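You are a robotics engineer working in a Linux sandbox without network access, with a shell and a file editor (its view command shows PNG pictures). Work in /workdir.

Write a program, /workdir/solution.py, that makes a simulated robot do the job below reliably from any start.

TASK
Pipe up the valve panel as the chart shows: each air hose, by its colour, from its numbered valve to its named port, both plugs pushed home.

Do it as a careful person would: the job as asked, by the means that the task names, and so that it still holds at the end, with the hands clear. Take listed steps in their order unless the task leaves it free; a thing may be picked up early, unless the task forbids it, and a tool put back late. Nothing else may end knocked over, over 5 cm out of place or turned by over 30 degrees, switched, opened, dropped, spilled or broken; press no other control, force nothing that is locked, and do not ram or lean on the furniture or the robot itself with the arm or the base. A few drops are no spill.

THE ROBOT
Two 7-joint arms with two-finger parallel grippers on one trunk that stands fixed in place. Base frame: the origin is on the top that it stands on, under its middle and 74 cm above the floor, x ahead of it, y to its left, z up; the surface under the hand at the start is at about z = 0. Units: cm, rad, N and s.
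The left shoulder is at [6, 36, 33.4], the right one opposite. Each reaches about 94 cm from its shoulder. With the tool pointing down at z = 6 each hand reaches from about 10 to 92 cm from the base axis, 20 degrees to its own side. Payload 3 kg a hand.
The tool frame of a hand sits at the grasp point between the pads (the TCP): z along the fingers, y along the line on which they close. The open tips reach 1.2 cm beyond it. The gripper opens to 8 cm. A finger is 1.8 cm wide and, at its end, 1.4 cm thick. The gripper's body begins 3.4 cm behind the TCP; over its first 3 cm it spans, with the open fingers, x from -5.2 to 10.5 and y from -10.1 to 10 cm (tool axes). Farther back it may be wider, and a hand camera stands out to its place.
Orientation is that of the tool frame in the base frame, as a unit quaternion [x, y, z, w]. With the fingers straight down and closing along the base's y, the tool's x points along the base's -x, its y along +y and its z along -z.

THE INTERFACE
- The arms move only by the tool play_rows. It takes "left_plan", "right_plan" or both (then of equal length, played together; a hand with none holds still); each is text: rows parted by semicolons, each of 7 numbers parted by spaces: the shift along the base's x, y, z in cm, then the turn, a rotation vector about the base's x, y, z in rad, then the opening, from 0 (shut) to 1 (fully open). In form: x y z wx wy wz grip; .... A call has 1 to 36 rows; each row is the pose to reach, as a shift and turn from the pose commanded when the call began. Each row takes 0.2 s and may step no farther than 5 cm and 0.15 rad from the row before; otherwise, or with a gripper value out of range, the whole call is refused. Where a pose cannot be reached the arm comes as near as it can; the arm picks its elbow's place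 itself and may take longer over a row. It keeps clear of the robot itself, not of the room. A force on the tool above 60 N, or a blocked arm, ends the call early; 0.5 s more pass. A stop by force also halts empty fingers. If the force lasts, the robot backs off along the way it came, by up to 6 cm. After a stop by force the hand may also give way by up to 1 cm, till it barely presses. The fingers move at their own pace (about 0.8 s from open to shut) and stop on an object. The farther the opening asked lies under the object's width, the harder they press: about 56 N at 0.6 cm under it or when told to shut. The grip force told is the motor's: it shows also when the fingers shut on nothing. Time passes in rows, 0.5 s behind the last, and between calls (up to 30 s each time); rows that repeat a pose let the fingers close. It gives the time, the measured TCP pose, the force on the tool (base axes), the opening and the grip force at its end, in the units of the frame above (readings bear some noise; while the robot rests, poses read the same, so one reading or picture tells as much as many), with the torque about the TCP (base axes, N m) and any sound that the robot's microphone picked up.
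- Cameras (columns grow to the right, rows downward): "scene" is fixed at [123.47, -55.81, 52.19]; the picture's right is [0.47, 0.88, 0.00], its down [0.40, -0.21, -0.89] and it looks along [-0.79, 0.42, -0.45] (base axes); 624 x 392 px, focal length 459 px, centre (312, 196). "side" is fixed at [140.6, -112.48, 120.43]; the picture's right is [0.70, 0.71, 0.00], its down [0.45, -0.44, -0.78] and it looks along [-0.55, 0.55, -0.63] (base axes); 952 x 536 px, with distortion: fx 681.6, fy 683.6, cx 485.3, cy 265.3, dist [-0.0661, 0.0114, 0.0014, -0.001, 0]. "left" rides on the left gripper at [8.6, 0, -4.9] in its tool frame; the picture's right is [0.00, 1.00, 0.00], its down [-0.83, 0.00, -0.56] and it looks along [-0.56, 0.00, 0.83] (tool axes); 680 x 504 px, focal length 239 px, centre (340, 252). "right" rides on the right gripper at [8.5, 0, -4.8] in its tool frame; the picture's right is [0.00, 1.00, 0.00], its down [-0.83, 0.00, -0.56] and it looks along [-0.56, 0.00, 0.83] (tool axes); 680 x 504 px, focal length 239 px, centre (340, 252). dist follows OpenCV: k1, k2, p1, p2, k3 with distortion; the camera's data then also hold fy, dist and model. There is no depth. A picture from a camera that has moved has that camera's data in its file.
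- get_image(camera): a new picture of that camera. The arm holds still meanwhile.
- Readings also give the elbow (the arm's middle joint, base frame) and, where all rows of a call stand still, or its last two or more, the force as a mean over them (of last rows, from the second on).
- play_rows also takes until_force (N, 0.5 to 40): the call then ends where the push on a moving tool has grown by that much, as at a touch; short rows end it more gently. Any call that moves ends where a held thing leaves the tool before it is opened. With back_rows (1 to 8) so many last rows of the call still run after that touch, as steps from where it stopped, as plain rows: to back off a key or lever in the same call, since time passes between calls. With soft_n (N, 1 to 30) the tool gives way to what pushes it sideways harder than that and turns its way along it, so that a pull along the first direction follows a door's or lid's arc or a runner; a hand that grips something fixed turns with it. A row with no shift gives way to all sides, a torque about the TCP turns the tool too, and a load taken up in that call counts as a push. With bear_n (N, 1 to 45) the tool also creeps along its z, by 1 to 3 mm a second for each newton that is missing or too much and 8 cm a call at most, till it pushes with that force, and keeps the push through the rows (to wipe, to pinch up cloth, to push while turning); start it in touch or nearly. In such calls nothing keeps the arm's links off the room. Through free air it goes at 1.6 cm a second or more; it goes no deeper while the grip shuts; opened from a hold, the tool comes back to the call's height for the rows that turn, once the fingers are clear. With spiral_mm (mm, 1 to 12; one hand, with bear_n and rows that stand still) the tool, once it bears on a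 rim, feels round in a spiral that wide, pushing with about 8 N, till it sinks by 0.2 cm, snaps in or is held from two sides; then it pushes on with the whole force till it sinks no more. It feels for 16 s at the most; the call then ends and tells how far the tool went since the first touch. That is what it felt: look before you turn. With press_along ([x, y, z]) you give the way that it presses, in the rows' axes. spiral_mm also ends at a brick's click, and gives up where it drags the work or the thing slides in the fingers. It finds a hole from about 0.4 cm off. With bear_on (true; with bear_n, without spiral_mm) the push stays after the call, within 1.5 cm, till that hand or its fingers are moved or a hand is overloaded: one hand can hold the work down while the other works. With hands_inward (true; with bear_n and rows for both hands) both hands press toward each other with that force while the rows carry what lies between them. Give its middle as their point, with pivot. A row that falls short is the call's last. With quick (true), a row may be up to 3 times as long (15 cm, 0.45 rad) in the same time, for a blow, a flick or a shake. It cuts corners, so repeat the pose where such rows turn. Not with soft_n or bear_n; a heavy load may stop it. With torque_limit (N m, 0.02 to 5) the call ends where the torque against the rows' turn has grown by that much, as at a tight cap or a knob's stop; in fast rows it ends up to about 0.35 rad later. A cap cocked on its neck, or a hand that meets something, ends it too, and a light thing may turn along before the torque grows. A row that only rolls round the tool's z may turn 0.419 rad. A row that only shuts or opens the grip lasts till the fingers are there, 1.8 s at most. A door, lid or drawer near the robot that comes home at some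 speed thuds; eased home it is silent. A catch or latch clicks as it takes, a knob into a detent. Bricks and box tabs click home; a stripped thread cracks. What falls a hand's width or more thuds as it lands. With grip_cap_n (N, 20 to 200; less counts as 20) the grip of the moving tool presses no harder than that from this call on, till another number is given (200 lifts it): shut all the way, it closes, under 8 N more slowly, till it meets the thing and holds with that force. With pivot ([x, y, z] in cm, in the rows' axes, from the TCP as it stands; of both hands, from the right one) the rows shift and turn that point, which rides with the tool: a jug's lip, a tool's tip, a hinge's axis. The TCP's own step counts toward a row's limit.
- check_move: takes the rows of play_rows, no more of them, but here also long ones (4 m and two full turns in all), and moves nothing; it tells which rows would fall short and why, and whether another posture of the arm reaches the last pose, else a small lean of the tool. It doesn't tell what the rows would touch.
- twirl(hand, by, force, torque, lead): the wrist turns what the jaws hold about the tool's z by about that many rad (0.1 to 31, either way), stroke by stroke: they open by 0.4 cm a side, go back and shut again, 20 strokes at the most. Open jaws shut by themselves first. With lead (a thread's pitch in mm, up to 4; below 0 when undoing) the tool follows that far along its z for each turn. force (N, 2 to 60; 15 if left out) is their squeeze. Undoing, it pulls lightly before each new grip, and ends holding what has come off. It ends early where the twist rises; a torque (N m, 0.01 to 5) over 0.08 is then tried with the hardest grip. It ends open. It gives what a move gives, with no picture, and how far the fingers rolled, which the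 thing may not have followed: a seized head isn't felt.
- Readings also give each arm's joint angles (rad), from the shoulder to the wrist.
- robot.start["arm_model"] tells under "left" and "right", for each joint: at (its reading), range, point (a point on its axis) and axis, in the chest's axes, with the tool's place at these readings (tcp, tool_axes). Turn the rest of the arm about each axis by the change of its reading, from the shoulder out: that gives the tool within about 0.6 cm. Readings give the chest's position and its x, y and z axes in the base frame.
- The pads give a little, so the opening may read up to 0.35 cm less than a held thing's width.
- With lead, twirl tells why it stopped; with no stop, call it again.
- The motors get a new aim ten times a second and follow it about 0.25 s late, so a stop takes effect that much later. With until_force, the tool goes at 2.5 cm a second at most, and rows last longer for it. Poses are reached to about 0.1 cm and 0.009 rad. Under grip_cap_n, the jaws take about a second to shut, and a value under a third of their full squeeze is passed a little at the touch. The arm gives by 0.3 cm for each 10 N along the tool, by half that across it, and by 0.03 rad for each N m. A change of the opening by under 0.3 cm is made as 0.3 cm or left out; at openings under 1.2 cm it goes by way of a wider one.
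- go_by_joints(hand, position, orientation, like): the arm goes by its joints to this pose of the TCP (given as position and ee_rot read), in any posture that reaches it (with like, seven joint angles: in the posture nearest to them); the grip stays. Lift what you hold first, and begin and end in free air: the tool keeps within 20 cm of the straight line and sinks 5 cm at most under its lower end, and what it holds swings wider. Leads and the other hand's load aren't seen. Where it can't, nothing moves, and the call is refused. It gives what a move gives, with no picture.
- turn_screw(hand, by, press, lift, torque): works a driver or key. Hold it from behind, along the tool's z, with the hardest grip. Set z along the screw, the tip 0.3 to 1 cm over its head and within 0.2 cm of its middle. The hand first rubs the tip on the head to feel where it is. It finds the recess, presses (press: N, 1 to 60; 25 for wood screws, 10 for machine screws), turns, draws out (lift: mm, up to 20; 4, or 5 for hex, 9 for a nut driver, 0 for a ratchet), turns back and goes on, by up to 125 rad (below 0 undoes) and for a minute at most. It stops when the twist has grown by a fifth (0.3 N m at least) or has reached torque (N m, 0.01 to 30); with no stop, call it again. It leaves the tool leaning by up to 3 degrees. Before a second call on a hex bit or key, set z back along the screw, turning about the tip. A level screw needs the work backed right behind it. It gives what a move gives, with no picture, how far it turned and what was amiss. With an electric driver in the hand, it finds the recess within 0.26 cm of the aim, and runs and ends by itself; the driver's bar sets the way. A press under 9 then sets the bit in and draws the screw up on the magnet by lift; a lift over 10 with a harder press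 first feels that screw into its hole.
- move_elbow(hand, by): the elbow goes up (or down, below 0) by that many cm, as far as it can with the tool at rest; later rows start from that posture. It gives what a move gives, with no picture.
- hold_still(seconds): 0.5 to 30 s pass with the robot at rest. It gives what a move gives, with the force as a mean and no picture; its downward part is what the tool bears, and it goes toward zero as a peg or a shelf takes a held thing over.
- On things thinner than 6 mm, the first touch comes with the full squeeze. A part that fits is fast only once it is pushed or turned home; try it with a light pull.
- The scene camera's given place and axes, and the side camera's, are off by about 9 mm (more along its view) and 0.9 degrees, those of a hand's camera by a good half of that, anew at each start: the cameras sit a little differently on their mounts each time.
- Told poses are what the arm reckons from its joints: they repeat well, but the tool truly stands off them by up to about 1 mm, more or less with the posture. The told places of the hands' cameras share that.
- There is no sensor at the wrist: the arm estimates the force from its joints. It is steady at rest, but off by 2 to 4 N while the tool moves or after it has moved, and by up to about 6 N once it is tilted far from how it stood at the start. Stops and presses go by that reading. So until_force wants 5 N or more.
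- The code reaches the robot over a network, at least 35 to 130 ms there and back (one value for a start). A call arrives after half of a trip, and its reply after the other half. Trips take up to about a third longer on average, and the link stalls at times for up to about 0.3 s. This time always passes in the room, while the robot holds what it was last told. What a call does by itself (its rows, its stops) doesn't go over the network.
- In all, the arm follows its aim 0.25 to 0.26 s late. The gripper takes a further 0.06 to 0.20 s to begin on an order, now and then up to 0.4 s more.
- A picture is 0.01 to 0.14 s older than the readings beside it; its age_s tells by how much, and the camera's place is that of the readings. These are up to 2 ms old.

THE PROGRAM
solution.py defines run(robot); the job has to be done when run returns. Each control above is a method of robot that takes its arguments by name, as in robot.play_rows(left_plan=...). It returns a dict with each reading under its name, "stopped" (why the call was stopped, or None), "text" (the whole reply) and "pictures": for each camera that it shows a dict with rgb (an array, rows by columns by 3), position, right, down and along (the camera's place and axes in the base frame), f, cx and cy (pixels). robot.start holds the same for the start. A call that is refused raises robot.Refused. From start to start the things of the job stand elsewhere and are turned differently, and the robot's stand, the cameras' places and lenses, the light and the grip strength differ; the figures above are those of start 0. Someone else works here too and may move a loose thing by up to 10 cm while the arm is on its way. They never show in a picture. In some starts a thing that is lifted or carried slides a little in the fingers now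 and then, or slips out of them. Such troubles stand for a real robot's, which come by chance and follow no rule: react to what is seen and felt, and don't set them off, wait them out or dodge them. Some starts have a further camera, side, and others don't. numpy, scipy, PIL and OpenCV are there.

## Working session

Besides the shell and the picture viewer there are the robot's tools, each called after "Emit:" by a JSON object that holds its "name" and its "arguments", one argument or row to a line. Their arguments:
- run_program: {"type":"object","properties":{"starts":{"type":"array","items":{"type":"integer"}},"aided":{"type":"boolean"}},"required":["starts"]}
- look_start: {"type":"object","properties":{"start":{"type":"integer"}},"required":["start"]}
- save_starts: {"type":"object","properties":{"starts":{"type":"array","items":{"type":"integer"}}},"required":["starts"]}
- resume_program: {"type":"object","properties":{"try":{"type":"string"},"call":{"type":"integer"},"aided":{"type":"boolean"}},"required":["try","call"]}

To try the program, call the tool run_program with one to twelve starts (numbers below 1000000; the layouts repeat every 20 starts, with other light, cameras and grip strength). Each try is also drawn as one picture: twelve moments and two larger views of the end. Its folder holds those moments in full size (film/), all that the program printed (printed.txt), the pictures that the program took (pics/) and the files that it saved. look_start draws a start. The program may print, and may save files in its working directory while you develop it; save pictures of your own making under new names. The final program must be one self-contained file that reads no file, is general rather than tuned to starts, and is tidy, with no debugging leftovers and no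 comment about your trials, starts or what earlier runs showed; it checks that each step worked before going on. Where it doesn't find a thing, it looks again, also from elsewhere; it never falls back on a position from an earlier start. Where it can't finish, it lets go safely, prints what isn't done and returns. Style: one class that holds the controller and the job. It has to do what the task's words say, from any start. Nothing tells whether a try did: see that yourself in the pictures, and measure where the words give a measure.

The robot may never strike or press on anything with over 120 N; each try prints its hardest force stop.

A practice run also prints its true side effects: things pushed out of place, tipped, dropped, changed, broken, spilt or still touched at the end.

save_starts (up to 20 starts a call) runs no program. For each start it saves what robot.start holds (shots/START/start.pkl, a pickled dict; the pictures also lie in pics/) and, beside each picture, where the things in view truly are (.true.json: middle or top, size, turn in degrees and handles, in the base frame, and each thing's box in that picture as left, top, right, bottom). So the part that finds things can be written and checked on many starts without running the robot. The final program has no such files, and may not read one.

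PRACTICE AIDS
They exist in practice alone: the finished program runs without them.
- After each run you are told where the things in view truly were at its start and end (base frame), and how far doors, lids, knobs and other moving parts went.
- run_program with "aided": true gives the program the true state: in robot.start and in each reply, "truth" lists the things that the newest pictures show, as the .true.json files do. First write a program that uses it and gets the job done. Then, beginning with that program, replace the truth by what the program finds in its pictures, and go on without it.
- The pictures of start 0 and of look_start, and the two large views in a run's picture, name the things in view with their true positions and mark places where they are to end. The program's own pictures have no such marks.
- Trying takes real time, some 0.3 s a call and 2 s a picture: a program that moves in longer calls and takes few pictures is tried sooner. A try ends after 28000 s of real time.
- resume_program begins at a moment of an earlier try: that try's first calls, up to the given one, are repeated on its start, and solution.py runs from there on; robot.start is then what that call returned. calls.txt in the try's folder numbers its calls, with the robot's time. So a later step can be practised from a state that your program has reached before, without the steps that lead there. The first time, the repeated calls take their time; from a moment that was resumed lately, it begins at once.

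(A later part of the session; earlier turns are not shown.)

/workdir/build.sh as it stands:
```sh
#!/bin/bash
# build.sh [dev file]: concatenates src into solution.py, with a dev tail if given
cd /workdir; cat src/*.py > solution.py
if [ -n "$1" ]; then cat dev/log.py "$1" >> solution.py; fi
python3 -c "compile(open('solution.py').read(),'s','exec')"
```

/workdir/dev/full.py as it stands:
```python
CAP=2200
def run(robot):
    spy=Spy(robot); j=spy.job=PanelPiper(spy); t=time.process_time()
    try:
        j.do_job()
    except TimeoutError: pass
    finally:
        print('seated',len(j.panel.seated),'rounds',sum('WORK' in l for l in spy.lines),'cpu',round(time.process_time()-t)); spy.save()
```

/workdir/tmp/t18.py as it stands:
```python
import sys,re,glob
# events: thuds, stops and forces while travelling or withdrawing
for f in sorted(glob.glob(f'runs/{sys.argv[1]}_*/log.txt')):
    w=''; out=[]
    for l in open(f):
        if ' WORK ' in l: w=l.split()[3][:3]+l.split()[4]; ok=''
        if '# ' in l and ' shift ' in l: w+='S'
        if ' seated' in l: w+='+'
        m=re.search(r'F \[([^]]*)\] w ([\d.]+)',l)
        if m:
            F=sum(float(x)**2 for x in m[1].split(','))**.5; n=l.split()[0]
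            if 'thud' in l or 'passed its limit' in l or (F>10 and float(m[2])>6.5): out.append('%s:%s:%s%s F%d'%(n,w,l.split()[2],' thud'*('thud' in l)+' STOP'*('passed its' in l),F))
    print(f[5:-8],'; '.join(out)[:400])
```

```bash
cd /workdir && sed -i 's/CAP=2200/CAP=3200/' dev/full.py && ./build.sh dev/full.py && cp -r src tmp/src_v5 && rm -rf runs/00[2-6]*/pics runs/021*/pics
```

```text
(no output)
```

Emit:
{"name": "run_program", "arguments": {
  "starts": [113,206,207,208,210,212,214,215,216,217,218,219],
  "aided": true
}}

```text
start 113: the program ran to its end; ended at 1369 s after 597 calls; force stops 0; side effects: none; picture: runs/022_start113/film.png
truly, at the start (base frame, cm): blue air hose middle [39.1, -0.8, -0.2]; blue hose plug middle [29.9, 28.2, 0.1], turned -130.0 degrees; blue hose plug middle [38.3, -32.0, 0.1], turned -5.0 degrees; red air hose middle [16.1, -9.9, -0.2]; red hose plug middle [17.4, 17.2, 0.1], turned -57.0 degrees; red hose plug middle [17.6, -39.4, 0.1], turned -28.0 degrees; yellow air hose middle [35.1, -11.8, -0.2]; yellow hose plug middle [35.0, 18.0, 0.1], turned -33.0 degrees; yellow hose plug middle [36.9, -42.7, 0.1], turned -170.0 degrees; green air hose middle [27.3, -4.6, -0.2]; green hose plug middle [31.9, -35.7, 0.1], turned -146.0 degrees; black air hose middle [43.5, -13.4, -0.2]; black hose plug middle [39.6, 18.1, 0.1], turned -90.0 degrees; black hose plug middle [46.6, -44.9, 0.1], turned -16.0 degrees; white air hose middle [22.3, -19.5, -0.2]; white hose plug middle [21.0, 11.8, 0.1], turned 165.0 degrees
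truly, at the end (base frame, cm): blue air hose middle [32.5, -3.9, 0.9]; blue hose plug middle [41.0, 19.8, 3.4], turned -41.0 degrees; blue hose plug middle [47.1, -22.4, 3.4], turned -102.0 degrees; red air hose middle [30.3, -2.6, 1.3]; red hose plug middle [41.6, 15.6, 3.4], turned 62.0 degrees; red hose plug middle [46.0, -14.1, 3.4], turned -82.0 degrees; yellow air hose middle [30.6, -7.8, 1.0]; yellow hose plug middle [42.1, 11.4, 3.4], turned -19.0 degrees; yellow hose plug middle [46.6, -18.2, 3.4], turned 104.0 degrees; green air hose middle [32.1, -13.1, 1.5]; green hose plug middle [42.8, 7.3, 3.4], turned 13.0 degrees; green hose plug middle [48.4, -30.7, 3.4], turned 115.0 degrees; black air hose middle [32.1, -16.6, 1.2]; black hose plug middle [43.4, 3.1, 3.4], turned 57.0 degrees; black hose plug middle [47.8, -26.5, 3.4], turned -126.0 degrees; white air hose middle [34.8, -18.3, 2.2]
seated 14 rounds 24 cpu 63

start 206: the program ran to its end; ended at 1287 s after 535 calls; force stops 0; side effects: none; picture: runs/022_start206/film.png
truly, at the start (base frame, cm): blue air hose middle [50.1, -12.7, 0.3]; blue hose plug middle [19.2, -11.6, 0.6], turned -122.0 degrees; blue hose plug middle [77.6, -25.3, 0.6], turned -52.0 degrees; red air hose middle [36.6, -26.6, 0.2]; red hose plug middle [10.7, -12.2, 0.6], turned -98.0 degrees; red hose plug middle [65.2, -27.0, 0.6], turned -25.0 degrees; yellow air hose middle [37.3, -0.9, 0.2]; yellow hose plug middle [67.3, -10.5, 0.6], turned -123.0 degrees; green air hose middle [57.9, -20.7, 0.2]; green hose plug middle [30.9, -12.6, 0.6], turned 56.0 degrees; green hose plug middle [87.7, -16.2, 0.6], turned 61.0 degrees; black air hose middle [55.1, -6.5, 0.4]; black hose plug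 middle [24.5, 1.3, 0.6], turned -111.0 degrees; black hose plug middle [86.3, -11.4, 0.6], turned 64.0 degrees; white air hose middle [41.9, -6.8, 0.8]; white hose plug middle [11.2, -2.4, 0.6], turned 122.0 degrees
truly, at the end (base frame, cm): blue air hose middle [42.1, -10.0, 1.4]; blue hose plug middle [22.5, 6.0, 3.9], turned -5.0 degrees; blue hose plug middle [64.5, -1.3, 3.9], turned -29.0 degrees; red air hose middle [37.5, -10.6, 1.6]; red hose plug middle [26.6, 5.3, 3.9], turned 46.0 degrees; red hose plug middle [56.2, 0.1, 3.9], turned -46.0 degrees; yellow air hose middle [41.1, -9.7, 2.4]; yellow hose plug middle [30.8, 4.6, 3.9], turned 170.0 degrees; yellow hose plug middle [60.3, -0.6, 3.9], turned 151.0 degrees; green air hose middle [50.2, -11.3, 2.4]; green hose plug middle [34.9, 3.9, 3.9], turned -8.0 degrees; green hose plug middle [72.7, -2.8, 3.9], turned -27.0 degrees; black air hose middle [54.3, -13.9, 1.4]; black hose plug middle [39.1, 3.1, 3.9], turned 6.0 degrees; black hose plug middle [68.6, -2.1, 3.9], turned -136.0 degrees; white air hose middle [56.1, -11.9, 2.4]
seated 14 rounds 22 cpu 62

start 207: the program ran to its end; ended at 1738 s after 776 calls; force stops 1, the hardest at 60 N; side effects: none; picture: runs/022_start207/film.png
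truly, at the start (base frame, cm): blue air hose middle [34.7, -27.2, 0.0]; blue hose plug middle [26.1, 1.1, 0.1], turned -4.0 degrees; blue hose plug middle [42.8, -56.3, 0.1], turned 157.0 degrees; red air hose middle [15.8, -6.6, -0.3]; red hose plug middle [16.0, 21.9, 0.1], turned -44.0 degrees; red hose plug middle [17.0, -36.1, 0.1], turned -6.0 degrees; yellow air hose middle [36.9, -6.4, -0.1]; yellow hose plug middle [37.6, 25.1, 0.1], turned -178.0 degrees; yellow hose plug middle [34.9, -37.9, 0.1], turned -89.0 degrees; green air hose middle [26.0, -15.2, -0.3]; green hose plug middle [21.9, 16.1, 0.1], turned -177.0 degrees; green hose plug middle [30.1, -46.4, 0.1], turned -9.0 degrees; black air hose middle [38.1, -19.9, -0.2]; black hose plug middle [34.2, 11.5, 0.1], turned 6.0 degrees; black hose plug middle [41.2, -51.4, 0.1], turned -170.0 degrees; white air hose middle [24.2, -23.5, -0.3]
truly, at the end (base frame, cm): blue air hose middle [29.0, -11.5, 1.4]; blue hose plug middle [38.5, 12.8, 3.4], turned -82.0 degrees; blue hose plug middle [43.5, -29.5, 3.4], turned -122.0 degrees; red air hose middle [25.8, -7.7, 1.4]; red hose plug middle [39.0, 8.6, 3.4], turned 84.0 degrees; red hose plug middle [42.5, -21.2, 3.4], turned 116.0 degrees; yellow air hose middle [28.0, -11.5, 0.9]; yellow hose plug middle [39.5, 4.5, 3.4], turned 70.0 degrees; yellow hose plug middle [43.0, -25.3, 3.4], turned 97.0 degrees; green air hose middle [28.8, -21.2, 1.3]; green hose plug middle [40.0, 0.3, 3.4], turned -61.0 degrees; green hose plug middle [44.4, -37.8, 3.4], turned 97.0 degrees; black air hose middle [32.5, -21.2, 0.9]; black hose plug middle [40.4, -3.9, 3.4], turned -21.0 degrees; black hose plug middle [43.9, -33.7, 3.3], turned 105.0 degrees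; white air hose middle [29.7, -28.4, 1.2]
seated 14 rounds 29 cpu 96

start 208: the program ran to its end; ended at 1867 s after 857 calls; force stops 0; side effects: none; picture: runs/022_start208/film.png
truly, at the start (base frame, cm): blue air hose middle [43.3, 5.7, -0.2]; blue hose plug middle [52.6, 35.8, 0.1], turned 52.0 degrees; blue hose plug middle [35.1, -24.8, 0.1], turned 31.0 degrees; red air hose middle [12.7, 7.0, -0.2]; red hose plug middle [25.4, 34.7, 0.1], turned -36.0 degrees; red hose plug middle [0.6, -21.3, 0.1], turned -31.0 degrees; yellow air hose middle [38.0, -0.1, 0.1]; yellow hose plug middle [40.0, 27.7, 0.2], turned -50.0 degrees; yellow hose plug middle [25.2, -28.5, 0.1], turned 85.0 degrees; green air hose middle [19.7, 5.5, -0.2]; green hose plug middle [35.0, 32.5, 0.1], turned 50.0 degrees; green hose plug middle [16.8, -23.4, 0.1], turned -153.0 degrees; black air hose middle [38.1, -1.9, -0.2]; black hose plug middle [44.7, 29.1, 0.1], turned 56.0 degrees; black hose plug middle [31.4, -32.9, 0.1], turned 132.0 degrees; white air hose middle [23.7, 14.9, -0.1]
truly, at the end (base frame, cm): blue air hose middle [32.9, 8.1, 1.0]; blue hose plug middle [49.5, 27.7, 3.4], turned -89.0 degrees; blue hose plug middle [40.3, -13.9, 3.5], turned 28.0 degrees; red air hose middle [31.3, 13.1, 1.3]; red hose plug middle [48.6, 23.6, 3.4], turned 140.0 degrees; red hose plug middle [42.1, -5.7, 3.4], turned -172.0 degrees; yellow air hose middle [30.1, 8.5, 1.3]; yellow hose plug middle [47.7, 19.5, 3.5], turned -145.0 degrees; yellow hose plug middle [41.2, -9.8, 3.4], turned 138.0 degrees; green air hose middle [30.4, -0.2, 1.1]; green hose plug middle [46.8, 15.4, 3.4], turned 8.0 degrees; green hose plug middle [38.4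, -22.1, 3.4], turned 133.0 degrees; black air hose middle [30.0, 2.7, 1.6]; black hose plug middle [45.9, 11.3, 3.4], turned 77.0 degrees; black hose plug middle [39.3, -18.0, 3.4], turned 78.0 degrees; white air hose middle [27.6, -9.1, 1.4]
seated 14 rounds 41 cpu 113

start 210: the program ran to its end; ended at 2015 s after 886 calls; force stops 0; side effects: none; picture: runs/022_start210/film.png
truly, at the start (base frame, cm): blue air hose middle [32.3, 18.3, -0.1]; blue hose plug middle [36.7, 49.7, 0.3], turned -179.0 degrees; blue hose plug middle [27.9, -13.1, 0.3], turned 93.0 degrees; red air hose middle [21.5, 27.9, -0.1]; red hose plug middle [32.4, 57.5, 0.3], turned -32.0 degrees; red hose plug middle [10.6, -1.8, 0.3], turned 85.0 degrees; yellow air hose middle [45.1, 24.1, 0.0]; yellow hose plug middle [47.4, 55.0, 0.3], turned -179.0 degrees; yellow hose plug middle [34.9, -5.5, 0.3], turned -112.0 degrees; green air hose middle [26.3, 10.6, 0.1]; green hose plug middle [29.4, 40.4, 0.3], turned 32.0 degrees; green hose plug middle [11.8, -16.3, 0.3], turned 138.0 degrees; black air hose middle [38.2, 9.7, -0.1]; black hose plug middle [41.7, 40.5, 0.3], turned -20.0 degrees; black hose plug middle [31.4, -20.1, 0.3], turned 30.0 degrees; white air hose middle [20.5, 23.1, 0.1]
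truly, at the end (base frame, cm): blue air hose middle [36.3, 24.6, 1.1]; blue hose plug middle [50.8, 45.7, 3.5], turned -62.0 degrees; blue hose plug middle [44.8, 3.5, 3.5], turned 83.0 degrees; red air hose middle [33.2, 28.4, 1.6]; red hose plug middle [50.0, 41.5, 3.5], turned 0.0 degrees; red hose plug middle [46.0, 11.8, 3.5], turned -118.0 degrees; yellow air hose middle [34.9, 23.2, 1.4]; yellow hose plug middle [49.5, 37.4, 3.6], turned -92.0 degrees; yellow hose plug middle [45.4, 7.6, 3.5], turned -97.0 degrees; green air hose middle [33.2, 17.3, 1.6]; green hose plug middle [49.0, 33.2, 3.5], turned 61.0 degrees; green hose plug middle [43.7, -4.8, 3.5], turned 84.0 degrees; black air hose middle [31.7, 14.0, 0.9]; black hose plug middle [48.4, 29.0, 3.5], turned 75.0 degrees; black hose plug middle [44.1, -0.7, 3.5], turned 172.0 degrees; white air hose middle [32.2, 8.8, 1.9]
seated 14 rounds 45 cpu 112

start 212: the program ran to its end; ended at 1830 s after 815 calls; force stops 0; side effects: none; picture: runs/022_start212/film.png
truly, at the start (base frame, cm): blue air hose middle [31.0, -2.9, -0.1]; blue hose plug middle [30.0, 27.0, 0.0], turned 141.0 degrees; blue hose plug middle [24.1, -31.2, 0.0], turned -117.0 degrees; red air hose middle [23.6, 7.1, -0.3]; red hose plug middle [35.9, 35.6, 0.0], turned -14.0 degrees; red hose plug middle [12.4, -22.2, 0.0], turned -20.0 degrees; yellow air hose middle [38.1, -11.3, -0.2]; yellow hose plug middle [39.0, 20.1, 0.0], turned -25.0 degrees; yellow hose plug middle [36.6, -42.5, 0.0], turned 161.0 degrees; green air hose middle [26.8, -17.7, -0.2]; green hose plug middle [21.2, 13.1, 0.1], turned -75.0 degrees; green hose plug middle [23.4, -48.4, 0.0], turned 23.0 degrees; black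 air hose middle [35.4, -2.6, -0.1]; black hose plug middle [38.2, 26.1, 0.1], turned -135.0 degrees; black hose plug middle [32.9, -32.6, 0.0], turned -108.0 degrees; white air hose middle [22.5, -2.1, -0.2]
truly, at the end (base frame, cm): blue air hose middle [31.6, 2.0, 0.8]; blue hose plug middle [45.3, 24.2, 3.3], turned -70.0 degrees; blue hose plug middle [41.1, -18.2, 3.3], turned -121.0 degrees; red air hose middle [28.8, 7.8, 1.4]; red hose plug middle [44.9, 20.1, 3.3], turned 32.0 degrees; red hose plug middle [41.9, -9.8, 3.3], turned -125.0 degrees; yellow air hose middle [30.6, 5.3, 1.0]; yellow hose plug middle [44.5, 15.9, 3.3], turned -32.0 degrees; yellow hose plug middle [41.5, -14.0, 3.3], turned -144.0 degrees; green air hose middle [28.9, -6.1, 1.7]; green hose plug middle [43.9, 11.7, 3.3], turned 77.0 degrees; green hose plug middle [40.3, -26.5, 3.3], turned -17.0 degrees; black air hose middle [27.8, -6.1, 1.1]; black hose plug middle [43.6, 7.5, 3.3], turned 20.0 degrees; black hose plug middle [40.7, -22.3, 3.3], turned -109.0 degrees; white air hose middle [28.6, -12.3, 1.6]
seated 14 rounds 32 cpu 101

start 214: the program ran to its end; ended at 2879 s after 1350 calls; force stops 0; side effects: none; picture: runs/022_start214/film.png
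truly, at the start (base frame, cm): blue air hose middle [30.3, -12.7, -0.5]; blue hose plug middle [25.4, 17.4, -0.2], turned 3.0 degrees; blue hose plug middle [33.3, -43.1, -0.2], turned -3.0 degrees; red air hose middle [22.0, -12.6, -0.5]; red hose plug middle [18.8, 18.0, -0.2], turned 98.0 degrees; red hose plug middle [25.3, -42.7, -0.2], turned -146.0 degrees; yellow air hose middle [38.8, -23.3, -0.5]; yellow hose plug middle [33.2, 7.8, -0.2], turned 111.0 degrees; yellow hose plug middle [39.2, -54.3, -0.2], turned -3.0 degrees; green air hose middle [30.8, -21.2, -0.4]; green hose plug middle [25.8, 9.7, -0.2], turned -103.0 degrees; green hose plug middle [32.7, -52.4, -0.2], turned 132.0 degrees; black air hose middle [42.1, -9.0, -0.5]; black hose plug middle [37.5, 22.3, -0.2], turned 146.0 degrees; black hose plug middle [46.6, -40.4, -0.2], turned 163.0 degrees; white air hose middle [26.3, -27.4, -0.4]
truly, at the end (base frame, cm): blue air hose middle [31.9, -9.5, 0.5]; blue hose plug middle [40.1, 13.2, 3.1], turned -76.0 degrees; blue hose plug middle [47.2, -28.8, 3.1], turned 110.0 degrees; red air hose middle [30.5, -11.7, 0.8]; red hose plug middle [40.8, 9.0, 3.1], turned 100.0 degrees; red hose plug middle [45.8, -20.6, 3.1], turned 100.0 degrees; yellow air hose middle [38.3, -14.4, 0.4]; yellow hose plug middle [41.5, 4.9, 3.1], turned 81.0 degrees; yellow hose plug middle [46.4, -24.7, 3.1], turned -81.0 degrees; green air hose middle [32.5, -21.9, 0.8]; green hose plug middle [42.2, 0.8, 3.1], turned -74.0 degrees; green hose plug middle [48.5, -37.1, 3.1], turned 123.0 degrees; black air hose middle [31.9, -16.9, 1.7]; black hose plug middle [42.8, -3.4, 3.1], turned 93.0 degrees; black hose plug middle [47.8, -33.0, 3.2], turned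 -80.0 degrees; white air hose middle [35.9, -22.7, 1.1]
seated 14 rounds 63 cpu 155

start 215: the program ran to its end; ended at 1243 s after 522 calls; force stops 0; side effects: none; picture: runs/022_start215/film.png
truly, at the start (base frame, cm): blue air hose middle [48.4, -11.3, 0.3]; blue hose plug middle [17.5, -9.0, 0.7], turned -76.0 degrees; blue hose plug middle [79.5, -12.4, 0.7], turned 109.0 degrees; red air hose middle [53.6, -28.3, 0.3]; red hose plug middle [25.7, -21.9, 0.7], turned 30.0 degrees; red hose plug middle [84.7, -28.7, 0.7], turned -5.0 degrees; yellow air hose middle [56.2, -6.1, 0.3]; yellow hose plug middle [24.5, -4.7, 0.7], turned 26.0 degrees; yellow hose plug middle [87.8, -8.6, 0.7], turned -127.0 degrees; green air hose middle [38.7, -17.2, 0.4]; green hose plug middle [7.1, -17.5, 0.7], turned -163.0 degrees; green hose plug middle [70.0, -13.8, 0.7], turned -99.0 degrees; black air hose middle [57.2, -1.5, 0.3]; black hose plug middle [25.6, 1.1, 0.7], turned 14.0 degrees; black hose plug middle [88.8, -4.0, 0.7], turned 25.0 degrees; white air hose middle [38.5, -16.6, 0.3]
truly, at the end (base frame, cm): blue air hose middle [42.6, -8.8, 1.8]; blue hose plug middle [21.4, 6.7, 4.0], turned 180.0 degrees; blue hose plug middle [63.5, 0.5, 3.9], turned -41.0 degrees; red air hose middle [43.1, -9.4, 2.0]; red hose plug middle [25.5, 6.1, 3.9], turned 91.0 degrees; red hose plug middle [55.2, 1.7, 4.0], turned 24.0 degrees; yellow air hose middle [47.1, -9.5, 1.7]; yellow hose plug middle [29.7, 5.5, 3.9], turned 1.0 degrees; yellow hose plug middle [59.4, 1.1, 4.0], turned 172.0 degrees; green air hose middle [48.5, -10.4, 2.0]; green hose plug middle [33.8, 4.9, 4.0], turned -48.0 degrees; green hose plug middle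 [71.8, -0.7, 3.9], turned -66.0 degrees; black air hose middle [51.4, -12.7, 2.2]; black hose plug middle [38.0, 4.3, 3.9], turned 35.0 degrees; black hose plug middle [67.6, -0.2, 3.9], turned -18.0 degrees; white air hose middle [57.4, -12.0, 1.9]
seated 14 rounds 19 cpu 50

start 216: the program ran to its end; ended at 1190 s after 545 calls; force stops 0; side effects: none; picture: runs/022_start216/film.png
truly, at the start (base frame, cm): blue air hose middle [29.8, -7.0, -0.3]; blue hose plug middle [28.7, 22.7, 0.0], turned -13.0 degrees; blue hose plug middle [34.1, -37.1, 0.0], turned -10.0 degrees; red air hose middle [20.3, -16.5, -0.3]; red hose plug middle [16.3, 14.8, 0.0], turned 142.0 degrees; red hose plug middle [26.2, -47.4, 0.0], turned 172.0 degrees; yellow air hose middle [34.5, -15.8, -0.1]; yellow hose plug middle [32.4, 13.5, 0.1], turned -122.0 degrees; yellow hose plug middle [43.6, -45.8, 0.0], turned 46.0 degrees; green air hose middle [26.4, 0.1, 0.0]; green hose plug middle [15.3, 27.7, 0.1], turned -64.0 degrees; green hose plug middle [34.4, -29.3, 0.0], turned 33.0 degrees; black air hose middle [37.6, 3.4, -0.3]; black hose plug middle [33.4, 34.9, 0.0], turned 82.0 degrees; black hose plug middle [41.7, -28.0, 0.0], turned 93.0 degrees; white air hose middle [26.0, -9.3, -0.3]
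truly, at the end (base frame, cm): blue air hose middle [32.1, -0.8, 1.2]; blue hose plug middle [40.3, 24.3, 3.3], turned -50.0 degrees; blue hose plug middle [46.8, -17.8, 3.3], turned -131.0 degrees; red air hose middle [32.6, -2.5, 1.6]; red hose plug middle [40.9, 20.2, 3.3], turned -24.0 degrees; red hose plug middle [45.5, -9.5, 3.4], turned -4.0 degrees; yellow air hose middle [30.7, -2.7, 1.2]; yellow hose plug middle [41.6, 16.1, 3.3], turned 56.0 degrees; yellow hose plug middle [46.1, -13.6, 3.3], turned -89.0 degrees; green air hose middle [31.7, -9.3, 1.3]; green hose plug middle [42.2, 11.9, 3.3], turned 37.0 degrees; green hose plug middle [48.1, -26.1, 3.3], turned -124.0 degrees; black air hose middle [31.7, -8.6, 1.4]; black hose plug middle [42.8, 7.7, 3.4], turned 131.0 degrees; black hose plug middle [47.4, -21.9, 3.3], turned 172.0 degrees; white air hose middle [33.0, -17.5, 1.2]
seated 14 rounds 20 cpu 49

start 217: the program ran to its end; ended at 1559 s after 680 calls; force stops 0; side effects: none; picture: runs/022_start217/film.png
truly, at the start (base frame, cm): blue air hose middle [34.0, -26.2, 0.1]; blue hose plug middle [28.1, 4.6, 0.5], turned 3.0 degrees; blue hose plug middle [35.5, -57.5, 0.5], turned -66.0 degrees; red air hose middle [24.6, -9.2, 0.2]; red hose plug middle [23.2, 22.4, 0.5], turned 109.0 degrees; red hose plug middle [22.2, -40.6, 0.5], turned -94.0 degrees; yellow air hose middle [36.4, -14.3, 0.1]; yellow hose plug middle [31.0, 16.8, 0.5], turned -139.0 degrees; yellow hose plug middle [46.1, -44.2, 0.5], turned -147.0 degrees; green air hose middle [28.9, -20.3, 0.3]; green hose plug middle [18.7, 9.5, 0.5], turned 52.0 degrees; green hose plug middle [34.2, -50.9, 0.5], turned -154.0 degrees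; black air hose middle [41.6, -3.9, 0.1]; black hose plug middle [34.1, 26.9, 0.5], turned 95.0 degrees; black hose plug middle [49.0, -34.5, 0.5], turned 37.0 degrees; white air hose middle [22.2, -21.0, 0.1]
truly, at the end (base frame, cm): blue air hose middle [33.2, -9.1, 1.5]; blue hose plug middle [39.7, 16.5, 3.8], turned 93.0 degrees; blue hose plug middle [48.3, -25.2, 3.8], turned -142.0 degrees; red air hose middle [30.6, -8.9, 1.7]; red hose plug middle [40.6, 12.4, 3.8], turned -76.0 degrees; red hose plug middle [46.6, -17.0, 3.8], turned -93.0 degrees; yellow air hose middle [34.7, -8.2, 1.3]; yellow hose plug middle [41.4, 8.3, 3.8], turned -167.0 degrees; yellow hose plug middle [47.5, -21.1, 3.8], turned -82.0 degrees; green air hose middle [33.3, -18.4, 1.5]; green hose plug middle [42.3, 4.2, 3.8], turned -15.0 degrees; green hose plug middle [50.0, -33.4, 3.8], turned -74.0 degrees; black air hose middle [32.3, -12.5, 1.5]; black hose plug middle [43.1, 0.1, 3.8], turned 103.0 degrees; black hose plug middle [49.2, -29.3, 3.7], turned 130.0 degrees; white air hose middle [35.9, -23.3, 1.9]
seated 14 rounds 28 cpu 84

start 218: the program ran to its end; ended at 1342 s after 583 calls; force stops 0; side effects: none; picture: runs/022_start218/film.png
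truly, at the start (base frame, cm): blue air hose middle [30.5, -1.8, 0.9]; blue hose plug middle [34.0, 27.1, 0.7], turned -128.0 degrees; blue hose plug middle [33.3, -32.4, 0.7], turned -165.0 degrees; red air hose middle [18.9, 5.8, 0.5]; red hose plug middle [28.4, 35.2, 0.7], turned 163.0 degrees; red hose plug middle [13.3, -24.5, 0.7], turned -19.0 degrees; yellow air hose middle [33.3, 3.8, 0.5]; yellow hose plug middle [40.5, 34.5, 0.7], turned 106.0 degrees; yellow hose plug middle [28.3, -27.2, 0.7], turned 71.0 degrees; green air hose middle [29.2, 14.2, 0.3]; green hose plug middle [32.2, 45.7, 0.7], turned 77.0 degrees; green hose plug middle [26.1, -17.4, 0.7], turned 79.0 degrees; black air hose middle [44.1, 10.9, 0.3]; black hose plug middle [48.7, 41.9, 0.7], turned 175.0 degrees; black hose plug middle [40.8, -20.1, 0.7], turned -23.0 degrees; white air hose middle [22.8, -2.2, 0.3]
truly, at the end (base frame, cm): blue air hose middle [36.4, 13.5, 3.1]; blue hose plug middle [48.8, 38.0, 4.0], turned -141.0 degrees; blue hose plug middle [44.4, -4.3, 4.0], turned -96.0 degrees; red air hose middle [34.0, 20.2, 1.4]; red hose plug middle [48.3, 33.9, 3.9], turned -70.0 degrees; red hose plug middle [45.3, 4.0, 4.0], turned -126.0 degrees; yellow air hose middle [34.6, 20.6, 1.5]; yellow hose plug middle [47.9, 29.7, 4.0], turned 131.0 degrees; yellow hose plug middle [44.8, -0.1, 4.0], turned 119.0 degrees; green air hose middle [35.1, 11.2, 2.5]; green hose plug middle [47.5, 25.5, 4.0], turned -68.0 degrees; green hose plug middle [43.5, -12.7, 4.0], turned -175.0 degrees; black air hose middle [34.9, 12.1, 2.4]; black hose plug middle [47.1, 21.4, 4.0], turned -97.0 degrees; black hose plug middle [44.0, -8.5, 3.9], turned -120.0 degrees; white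 air hose middle [34.6, 3.0, 2.5]
seated 14 rounds 22 cpu 59

start 219: the program ran to its end; ended at 2594 s after 1101 calls; force stops 0; side effects: none; picture: runs/022_start219/film.png
truly, at the start (base frame, cm): blue air hose middle [36.4, -12.9, 0.2]; blue hose plug middle [10.6, 0.8, 0.5], turned 31.0 degrees; blue hose plug middle [66.9, -19.7, 0.5], turned -37.0 degrees; red air hose middle [37.9, -30.5, 0.2]; red hose plug middle [10.9, -16.0, 0.5], turned 52.0 degrees; red hose plug middle [68.6, -35.6, 0.5], turned -119.0 degrees; yellow air hose middle [46.3, -8.0, 0.2]; yellow hose plug middle [17.7, 4.6, 0.5], turned 104.0 degrees; yellow hose plug middle [75.6, -11.2, 0.5], turned -47.0 degrees; green air hose middle [52.9, -20.4, 0.2]; green hose plug middle [22.0, -14.0, 0.5], turned -132.0 degrees; green hose plug middle [83.9, -25.0, 0.5], turned -100.0 degrees; black air hose middle [58.9, -6.3, 0.2]; black hose plug middle [28.7, 1.8, 0.5], turned -166.0 degrees; black hose plug middle [89.3, -13.1, 0.5], turned 88.0 degrees; white air hose middle [51.7, -26.0, 0.2]
truly, at the end (base frame, cm): blue air hose middle [41.3, -11.6, 1.6]; blue hose plug middle [22.7, 5.1, 3.8], turned -40.0 degrees; blue hose plug middle [64.4, -3.4, 3.8], turned -42.0 degrees; red air hose middle [38.3, -11.9, 1.7]; red hose plug middle [26.8, 4.3, 3.8], turned 114.0 degrees; red hose plug middle [56.2, -1.7, 3.8], turned -55.0 degrees; yellow air hose middle [46.3, -13.4, 1.5]; yellow hose plug middle [30.9, 3.5, 3.8], turned 152.0 degrees; yellow hose plug middle [60.3, -2.6, 3.8], turned -13.0 degrees; green air hose middle [52.0, -14.5, 1.5]; green hose plug middle [35.0, 2.6, 3.8], turned 5.0 degrees; green hose plug middle [72.6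, -5.0, 3.8], turned -68.0 degrees; black air hose middle [49.2, -15.4, 1.6]; black hose plug middle [39.1, 1.8, 3.8], turned 159.0 degrees; black hose plug middle [68.5, -4.2, 3.8], turned -47.0 degrees; white air hose middle [58.7, -16.1, 2.0]
seated 14 rounds 54 cpu 132
```

```bash
cd /workdir; python3 tmp/u8.py 022; python3 tmp/t18.py 022; cat tmp/f.sh; python3 tmp/s.py runs/022_start219 | cut -c1-170 | tail -42
```

```text
plug -1 0.25 stopped n 114 shut 114 ok 113 Fmax 5 hem/cost 0.1
plug 0.25 0.45 stopped n 1 shut 1 ok 1 Fmax 2 hem/cost 1.0
plug 0.25 0.45 free n 3 shut 3 ok 2 Fmax 3 hem/cost 0.0
plug 0.45 0.7 stopped n 44 shut 44 ok 41 Fmax 6 hem/cost 1.0
plug 0.45 0.7 free n 12 shut 12 ok 9 Fmax 7 hem/cost 0.4
plug 0.7 1.05 stopped n 8 shut 8 ok 2 Fmax 15 hem/cost 1.0
plug 0.7 1.05 free n 2 shut 2 ok 0 Fmax 13 hem/cost 1.0
plug 1.05 1.3 stopped n 7 shut 1 ok 0 Fmax 6 hem/cost 1.0
plug 1.05 1.3 free n 1 shut 1 ok 1 Fmax 4 hem/cost 1.0
plug 1.3 9 stopped n 3 shut 0 ok 0 Fmax -1 hem/cost 1.0
shift -1 0.25 stopped n 139 shut 139 ok 138 Fmax 51 hem/cost 2.3
shift 0.25 0.45 stopped n 1 shut 1 ok 1 Fmax 2 hem/cost 1.1
shift 0.45 0.7 stopped n 12 shut 12 ok 8 Fmax 6 hem/cost 16.7
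shift 0.45 0.7 free n 1 shut 1 ok 0 Fmax 3 hem/cost 2.0
shift 0.7 1.05 stopped n 5 shut 5 ok 2 Fmax 9 hem/cost 11.5
shift 1.05 1.3 stopped n 4 shut 4 ok 0 Fmax 8 hem/cost 20.3
shift 1.3 9 stopped n 3 shut 0 ok 0 Fmax -1 hem/cost 7.7
hemmed 82 61 trod 63
022_start113 
022_start206 
022_start207 247:ora12:play thud F3; 291:gre3:play STOP F3
022_start208 354:bla10S:go_b thud F2
022_start210 
022_start212 
022_start214 666:whi13:go_b thud F1; 913:bla10S:play F10; 966:bla10S:go_b thud F3; 1211:bla10:go_b thud F1
022_start215 
022_start216 
022_start217 
022_start218 
022_start219 
#!/bin/bash
# only the rounds that went wrong
python3 /workdir/tmp/s.py "$@" | grep -vE "OK( INSPECT True 14)*$" | grep -vE " S:.* o[0-9.]+/[0-9]+( h0.[0-9])? w(0.[345]|1.[345])$" | sed 's/the held thing left the tool; the commanded /left/; s/the force on the tool passed its limit//' | cut -c1-${W:-170}
== runs/022_start219Traceback (most recent call last):
  File "/workdir/tmp/s.py", line 5, in <module>
    for l in open(f'/workdir/runs/{f}/log.txt'):
             ~~~~^^^^^^^^^^^^^^^^^^^^^^^^^^^^^^
FileNotFoundError: [Errno 2] No such file or directory: '/workdir/runs/runs/022_start219/log.txt'
```

```bash
cd /workdir && W=150 tmp/f.sh 022_start219 022_start214; grep -h -B1 -A2 -E "F \[[-0-9., ]*(4[5-9]|5[0-9])\.[0-9][],].*w [0-9.]+ q [^{]*$" runs/022*/log.txt | sed -E 's/q \[[^]]*\]//' | cut -c1-140 | head
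```

```text
== 022_start219
192 t444 bla4 (14,12,-0.0) d0.31 l.32 D0.17 h0.9 w0.3
479 t1171 blu0 (1,12,-0.0) l.32 z0.37 p0.05 h0.3 w1.3
515 t1246 blu0 (-0,14,0.1) l.32 z0.55 p0.06 h0.6 w1.3
609 t1462 blu0 (-0,16,0.2) l.32 z0.42 p0.06 cannot follow 5/14:clear-1.0 z0.45 p0.08 h0.5 w1.3
741 t1773 blu0 (-2,18,0.4) l.22 z0.42 p0.08 cannot follow 5/14:clear-0.8
932 t2218 blu0 (-1,12,0.3) l.32 z0.48 p0.06 h0.5 w1.3
1000 t2365 blu0 (1,18,0.3) l.22 z0.45 p0.10 cannot follow 5/14:clear-0.8
== 022_start214
76 t132 bla10 (54,3,-1.6)
94 t175 bla10 (54,3,-1.6)
120 t233 bla10 (54,3,-1.6) S:r b57 k1.1 l0.6 c38 (2,25,-1.0) o6.1/2 w3.1
136 t270 bla10 (54,3,-1.6) S:r b57 k0.4 l0.6 c44 (-7,18,-1.5) o2.0/1 h2.3 w2.0 snag 0 False inhand
176 t350 ora6 (15,12,0.5) r.32 h0.4 w1.3 f0.3 x@195 f0.2 x@200 f-0.1 x@205
257 t545 yel8 (62,12,-1.5) r.32R cannot follow 12/17:ikRR cannot follow 13/18:ik
462 t995 red1 (5,6,2.5) S:r b0 k0 l0.6 c11 (-4,13,0.0) o2.9/4 higher w1.4
693 t1531 bla10 (16,2,0.4) d0.58 S:l b23 k0 l0.3 c14 (23,10,0.0) o2.0/38 h0.4 w0.3 LOST/STOP@710 w0.39
722 t1589 bla10 (17,14,-2.2) d0.51 L49 r.32 D0.54
731 t1605 bla10 (22,17,-2.3) d0.43 r.32 D0.36
735 t1611 bla10 (15,14,-1.4) d0.40 L55 r.32 D0.61
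739 t1616 bla10 (27,18,-1.9) d0.52 l.32 D0.28 h1.0 w0.5
761 t1664 bla10 (23,19,-1.9) d0.38 L61 l.32 D0.30
767 t1680 bla10 (23,19,-1.9) d0.41 L50 blk l.32 S:r b19 k0 l0.0 c27 (-2,7,-0.5) closeNone
777 t1700 bla10 (29,-4,0.8) d0.46 S:l b23 k0 l-0.3 c10 (-10,10,-1.0) o1.5/2 w0.4 LOST/STOP@791 w0.39
803 t1760 bla10 (29,-2,0.6) d0.37 S:l b12 k0.4 l-0.0 c8 (1,14,0.0) o2.2/1 w0.3 LOST/STOP@812 w0.39
823 t1805 bla10 (2,2,2.1) d0.68 S:r b15 k-0.4 l-0.3 c11 (-3,14,1.5) o2.2/4 hinf w2.3
838 t1835 bla10 (29,-5,0.7) d0.51 L39 S:r b19 k0 l0.3 c12 (-12,6,-1.5) o1.6/1 higher higher h0.5 w0.0
860 t1871 bla10 (30,-5,0.5) d0.54 S:l b19 k0.4 l0.0 c16 (-6,18,0.0) o2.4/1 w0.3 LOST/STOP@873 w0.42
884 t1925 bla10 (16,3,0.4) d0.56 L60 S:l b12 k-0.4 l0.0 c8 (2,10,-1.5) o1.6/25 h0.7 w0.3 LOST/STOP@896 w0.33 snag 0 False inhand snag 0 False inhand s
922 t1991 bla10 (16,3,0.4) d0.53 L57 l.70 D0.48
928 t2001 bla10 (16,3,0.4) d0.54 L58 blk l.70 S:l b15 k0 l0.3 c10 (-9,10,1.5) o1.7/1 w0.3 LOST/STOP@937 w0.42
965 t2081 bla10 (29,-4,0.4) d0.45 L44 S:l b19 k-0.8 l0.6 c20 (-2,10,-1.5) o3.9/6 hinf w3.9
976 t2103 bla10 (34,16,3.0) d0.25 l.32 D0.22 h0.8 w1.4 T105 f0.1 x@992 f0.1 x@997 f0.1 x@1002 T105
1014 t2219 bla10 (35,16,2.8) d0.19 L39 blk l.32 S:l b5 k0.4 l0.0 c20 (-15,11,0.0) o2.0/15 higher higher h1.1 w0.0
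1035 t2253 bla10 (34,15,2.8) d0.19 L40 blk l.32 S:l b5 k-0.4 l0.0 c16 (-24,5,0.5) o1.9/11 h1.3 w1.8
1046 t2272 bla10 (34,15,2.8) L39 blk l.32 S:l b7 k0 l-0.3 c24 (-7,-1,-0.5) o1.5/26 higher higher h1.0 w0.0
1069 t2308 bla10 (34,15,2.9) L40 blk l.32 S:l b5 k0.4 l-0.3 c21 (-6,-4,0.5) o2.3/3 higher higher h0.8 w0.0
1092 t2345 bla10 (34,15,2.9) L40 blk l.32 S:l b7 k0 l0.0 c24 (-12,15,-1.0) o1.5/12 higher higher h1.2 w0.0
1113 t2379 bla10 (23,17,-2.4) d0.41 blk l.38 S:r b9 k0 l0.6 c15 (-6,8,-0.5) o2.3/31 h0.5 w0.4 LOST/STOP@1128 w0.39
1140 t2431 bla10 (42,1,-1.1) d0.69 L53 S:r b12 k1.1 l0.6 c21 (-9,11,-0.5) o2.2/17 higher higher h0.5 w0.0
1167 t2477 bla10 (26,19,3.1) d0.47 blk l.32 S:r b7 k0.4 l0.0 c7 (-3,-3,0.0) o2.2/1 higher higher h0.5 w0.0
1210 t2569 bla10 (13,2,-0.1) l.70 D0.65
1220 t2586 bla10 (25,3,-0.0) d0.48 l.38 D0.24 cannot follow gap2 D0.41
1250 t2638 bla10 (30,-6,0.1) d0.20 S:l b19 k1.1 l-0.0 c20 (-3,9,-1.5) o6.2/8 h0.5 w0.2
127 249.9 play r [39.55, 14.81, 0.69] F [3.2, 5.7, -2.1] w 6.15     
128 256.1 play r [39.71, 16.14, 0.84] F [15.8, 46.3, -13.9] w 3.18     
#    128 touch 0.03 3.18
129 258.5 play r [39.67, 16.29, 0.84] F [0.5, -1.1, 1.0] w 4.11     
```

```bash
cd /workdir && awk '/^# 479 WORK/,/snagged/' runs/022_start219/log.txt | sed -E 's/q \[[^]]*\]//' | cut -c1-150 | grep -v go_b; python3 tmp/s.py 022_start219 | grep blu0 | cut -c1-110 | head -40; cat tmp/m2.py; ls runs/022_start219 | grep -E "^c_(4[89]|5[12]|6[12])"
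```

```text
# 479 WORK blue 0 [  1.11 -11.57] -0.03 0.14 64 True (left (0.32 True 0) 0.93) t1171
482 pic 85 left close_look/locate
#    482 close 0.02 False err (-0.13 0.08 -0.11) tilt 90
483 1178.2 play l [26.68, -10.11, 10.3] F [-1.4, 1.3, 1.2] w 2.34     
484 pic 86 left close_look/locate
485 1179.6 play l [20.67, -8.69, 10.29] F [0.9, 1.1, 0.3] w 2.34     
#    485 stereo 0.03 0.37 0.05 err (-0.07 0.09 0.26) tilt 90
486 1183.1 play l [21.62, -6.76, 3.61] F [0.3, 1.0, 1.3] w 2.34   {'until_force': 14}  
487 1186.5 play l [21.59, -6.72, 1.6] F [0.3, 0.2, 3.4] w 2.34   {'until_force': 7}  
488 1187.3 play l [21.57, -6.73, 1.61] F [0.4, 0.2, 3.2] w 2.34     
489 1189.3 play l [21.54, -6.72, 1.62] F [-0.1, 0.6, 3.4] w 1.33   {'grip_cap_n': 20}  
490 1190.6 play l [21.53, -6.71, 2.4] F [0.7, 0.7, 0.1] w 1.33     
491 1192.0 play l [21.53, -6.71, 2.39] F [0.8, 0.6, 0.0] w 1.3   {'grip_cap_n': 200}  
#    491 touch 0.39 1.30 inhand (1.07 -0.09 -0.99) tilt 90
492 1193.6 play l [21.53, -6.71, 2.38] F [0.8, 0.6, 0.2] w 2.3     
493 1196.0 play l [21.35, -7.27, 6.8] F [0.0, 0.5, 0.5] w 2.3   {'until_force': 14}  
494 1198.0 play l [21.35, -7.27, 6.79] F [0.0, 0.7, 0.4] w 7.99     
495 1201.5 play l [20.96, -8.76, 13.79] F [1.3, 0.5, -1.2] w 7.99   {'until_force': 14}  
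496 pic 87 left snagged_side/let_go
459 t1121 blu0 (-12,8,1.2) S:l b12 k0 l0.0 c5 (7,12,-1.5) o1.6/1 w0.4
479 t1171 blu0 (1,12,-0.0) l.32 z0.37 p0.05 h0.3 w1.3
499 t1205 blu0 (1,11,0.0) blk l.32 S:l b5 k0 l0.0 c3 (2,4,-0.5) o1.6/1 w0.4
515 t1246 blu0 (-0,14,0.1) l.32 z0.55 p0.06 h0.6 w1.3
535 t1280 blu0 (-1,14,0.1) blk l.32 S:l b5 k0 l0.0 c3 (4,2,-0.5) o1.6/1 w0.4
551 t1320 blu0 (-0,15,0.2) blk l.32 S:l b5 k0 l0.0 c3 (3,-3,0.0) o1.6/1 w0.4
567 t1359 blu0 (1,13,0.0) blk l.32 S:l b7 k0 l0.0 c3 (2,3,0.0) o1.6/1 w0.4
609 t1462 blu0 (-0,16,0.2) l.32 z0.42 p0.06 cannot follow 5/14:clear-1.0 z0.45 p0.08 h0.5 w1.3
638 t1511 blu0 (-1,16,0.3) blk l.32 S:l b7 k0 l0.0 c3 (1,-4,-0.5) o1.6/1 w0.4
656 t1555 blu0 (1,12,-0.0) blk l.32 S:l b7 k0 l0.0 c3 (4,6,0.0) o1.6/1 w0.4
741 t1773 blu0 (-2,18,0.4) l.22 z0.42 p0.08 cannot follow 5/14:clear-0.8
750 t1788 blu0 (-2,18,0.4) d0.16 blk l.22 S:l b7 k0 l0.0 c4 (3,-2,0.0) o1.6/1 w0.4
768 t1831 blu0 (-0,16,0.3) blk l.32 S:l b5 k0 l0.0 c4 (2,-4,0.0) o1.6/1 w0.4
784 t1869 blu0 (0,13,0.1) blk l.32 S:l b7 k0 l0.0 c4 (1,4,0.0) o1.6/1 w0.4
801 t1908 blu0 (-2,17,0.3) blk l.22 S:l b5 k0 l0.0 c4 (4,1,-0.5) o1.6/1 w0.4
817 t1947 blu0 (-1,18,0.3) blk l.22 S:l b5 k0 l0.0 c3 (3,-3,0.0) o1.6/1 w0.4
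833 t1985 blu0 (0,15,0.2) blk l.32 S:l b5 k0 l0.0 c4 (4,2,0.0) o1.6/1 w0.4
850 t2025 blu0 (-1,17,0.3) blk l.22 S:l b7 k0 l0.0 c4 (3,-3,0.0) o1.6/1 w0.4
866 t2063 blu0 (1,14,0.2) blk l.32 S:l b9 k0 l0.0 c3 (3,3,0.0) o1.6/1 w0.4
882 t2101 blu0 (1,18,0.3) blk l.22 S:l b0 k0 l0.0 c4 (4,-2,0.0) o2.5/2 w1.3
898 t2139 blu0 (-0,17,0.3) blk l.32 S:l b5 k0 l0.0 c3 (4,2,0.0) o1.6/1 w0.4
914 t2178 blu0 (-1,19,0.4) blk l.22 S:l b0 k0 l0.0 c4 (-0,-7,0.0) o2.5/2 w1.3
932 t2218 blu0 (-1,12,0.3) l.32 z0.48 p0.06 h0.5 w1.3
952 t2252 blu0 (-2,12,0.3) blk l.32 S:l b15 k0 l0.0 c5 (3,2,0.0) o1.6/1 w0.4
968 t2289 blu0 (-2,16,0.5) blk l.32 S:l b9 k0 l0.0 c4 (4,1,0.0) o1.6/1 w0.4
984 t2327 blu0 (-0,18,0.4) blk l.22 S:l b0 k0 l0.0 c3 (4,-0,0.0) o2.5/2 w1.4
1000 t2365 blu0 (1,18,0.3) l.22 z0.45 p0.10 cannot follow 5/14:clear-0.8
1009 t2381 blu0 (1,18,0.3) blk l.22 S:l b5 k0 l0.0 c4 (4,-0,0.0) o1.6/1 w0.4
1027 t2424 blu0 (-1,19,0.4) blk l.22 S:l b5 k0 l0.0 c5 (4,-0,-0.5) o1.6/1 w0.4
1043 t2463 blu0 (1,18,0.3) blk l.22 S:l b5 k0 l0.0 c4 (-3,-6,-0.5) o1.6/1 w0.4
1059 t2503 blu0 (-2,11,0.2) blk l.32 S:l b19 k0 l0.0 c6 (4,-0,0.0) o1.6/1 w0.4
1075 t2539 blu0 (-3,14,0.6) l.32 w1.4 f0.6 P28/0.03/0 OK INSPECT True 14 INSPECT True 14
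import cv2,numpy as np,sys,glob
# m2.py ncols FOLDER:s123 FOLDER:h123 ... (nearest number)
ims=[]
for a in sys.argv[2:]:
    f,n=a.split(':'); p=min(glob.glob(f'runs/{f}/{n[0]}_*.jpg'),key=lambda p:abs(int(p.split('_')[-1][:-4])-int(n[1:])))
    im=cv2.imread(p); im=im[40:330,160:660] if n[0]=='s' else im[:394] if n[0]=='h' else im
    im=cv2.resize(im,(im.shape[1]*290//im.shape[0],290))[:,:500]; im=np.pad(im,((0,2),(0,502-im.shape[1]),(0,0))); cv2.putText(im,p[14:-4],(2,12),0,.45,(0,255,255),1); ims.append(im)
nc=int(sys.argv[1])
while len(ims)%nc: ims.append(ims[0]*0)
cv2.imwrite('tmp/a.png',np.vstack([np.hstack(ims[k:k+nc]) for k in range(0,len(ims),nc)]))
c_482.jpg
c_485.jpg
c_518.jpg
c_521.jpg
c_615.jpg
c_618.jpg
c_621.jpg
c_624.jpg
```

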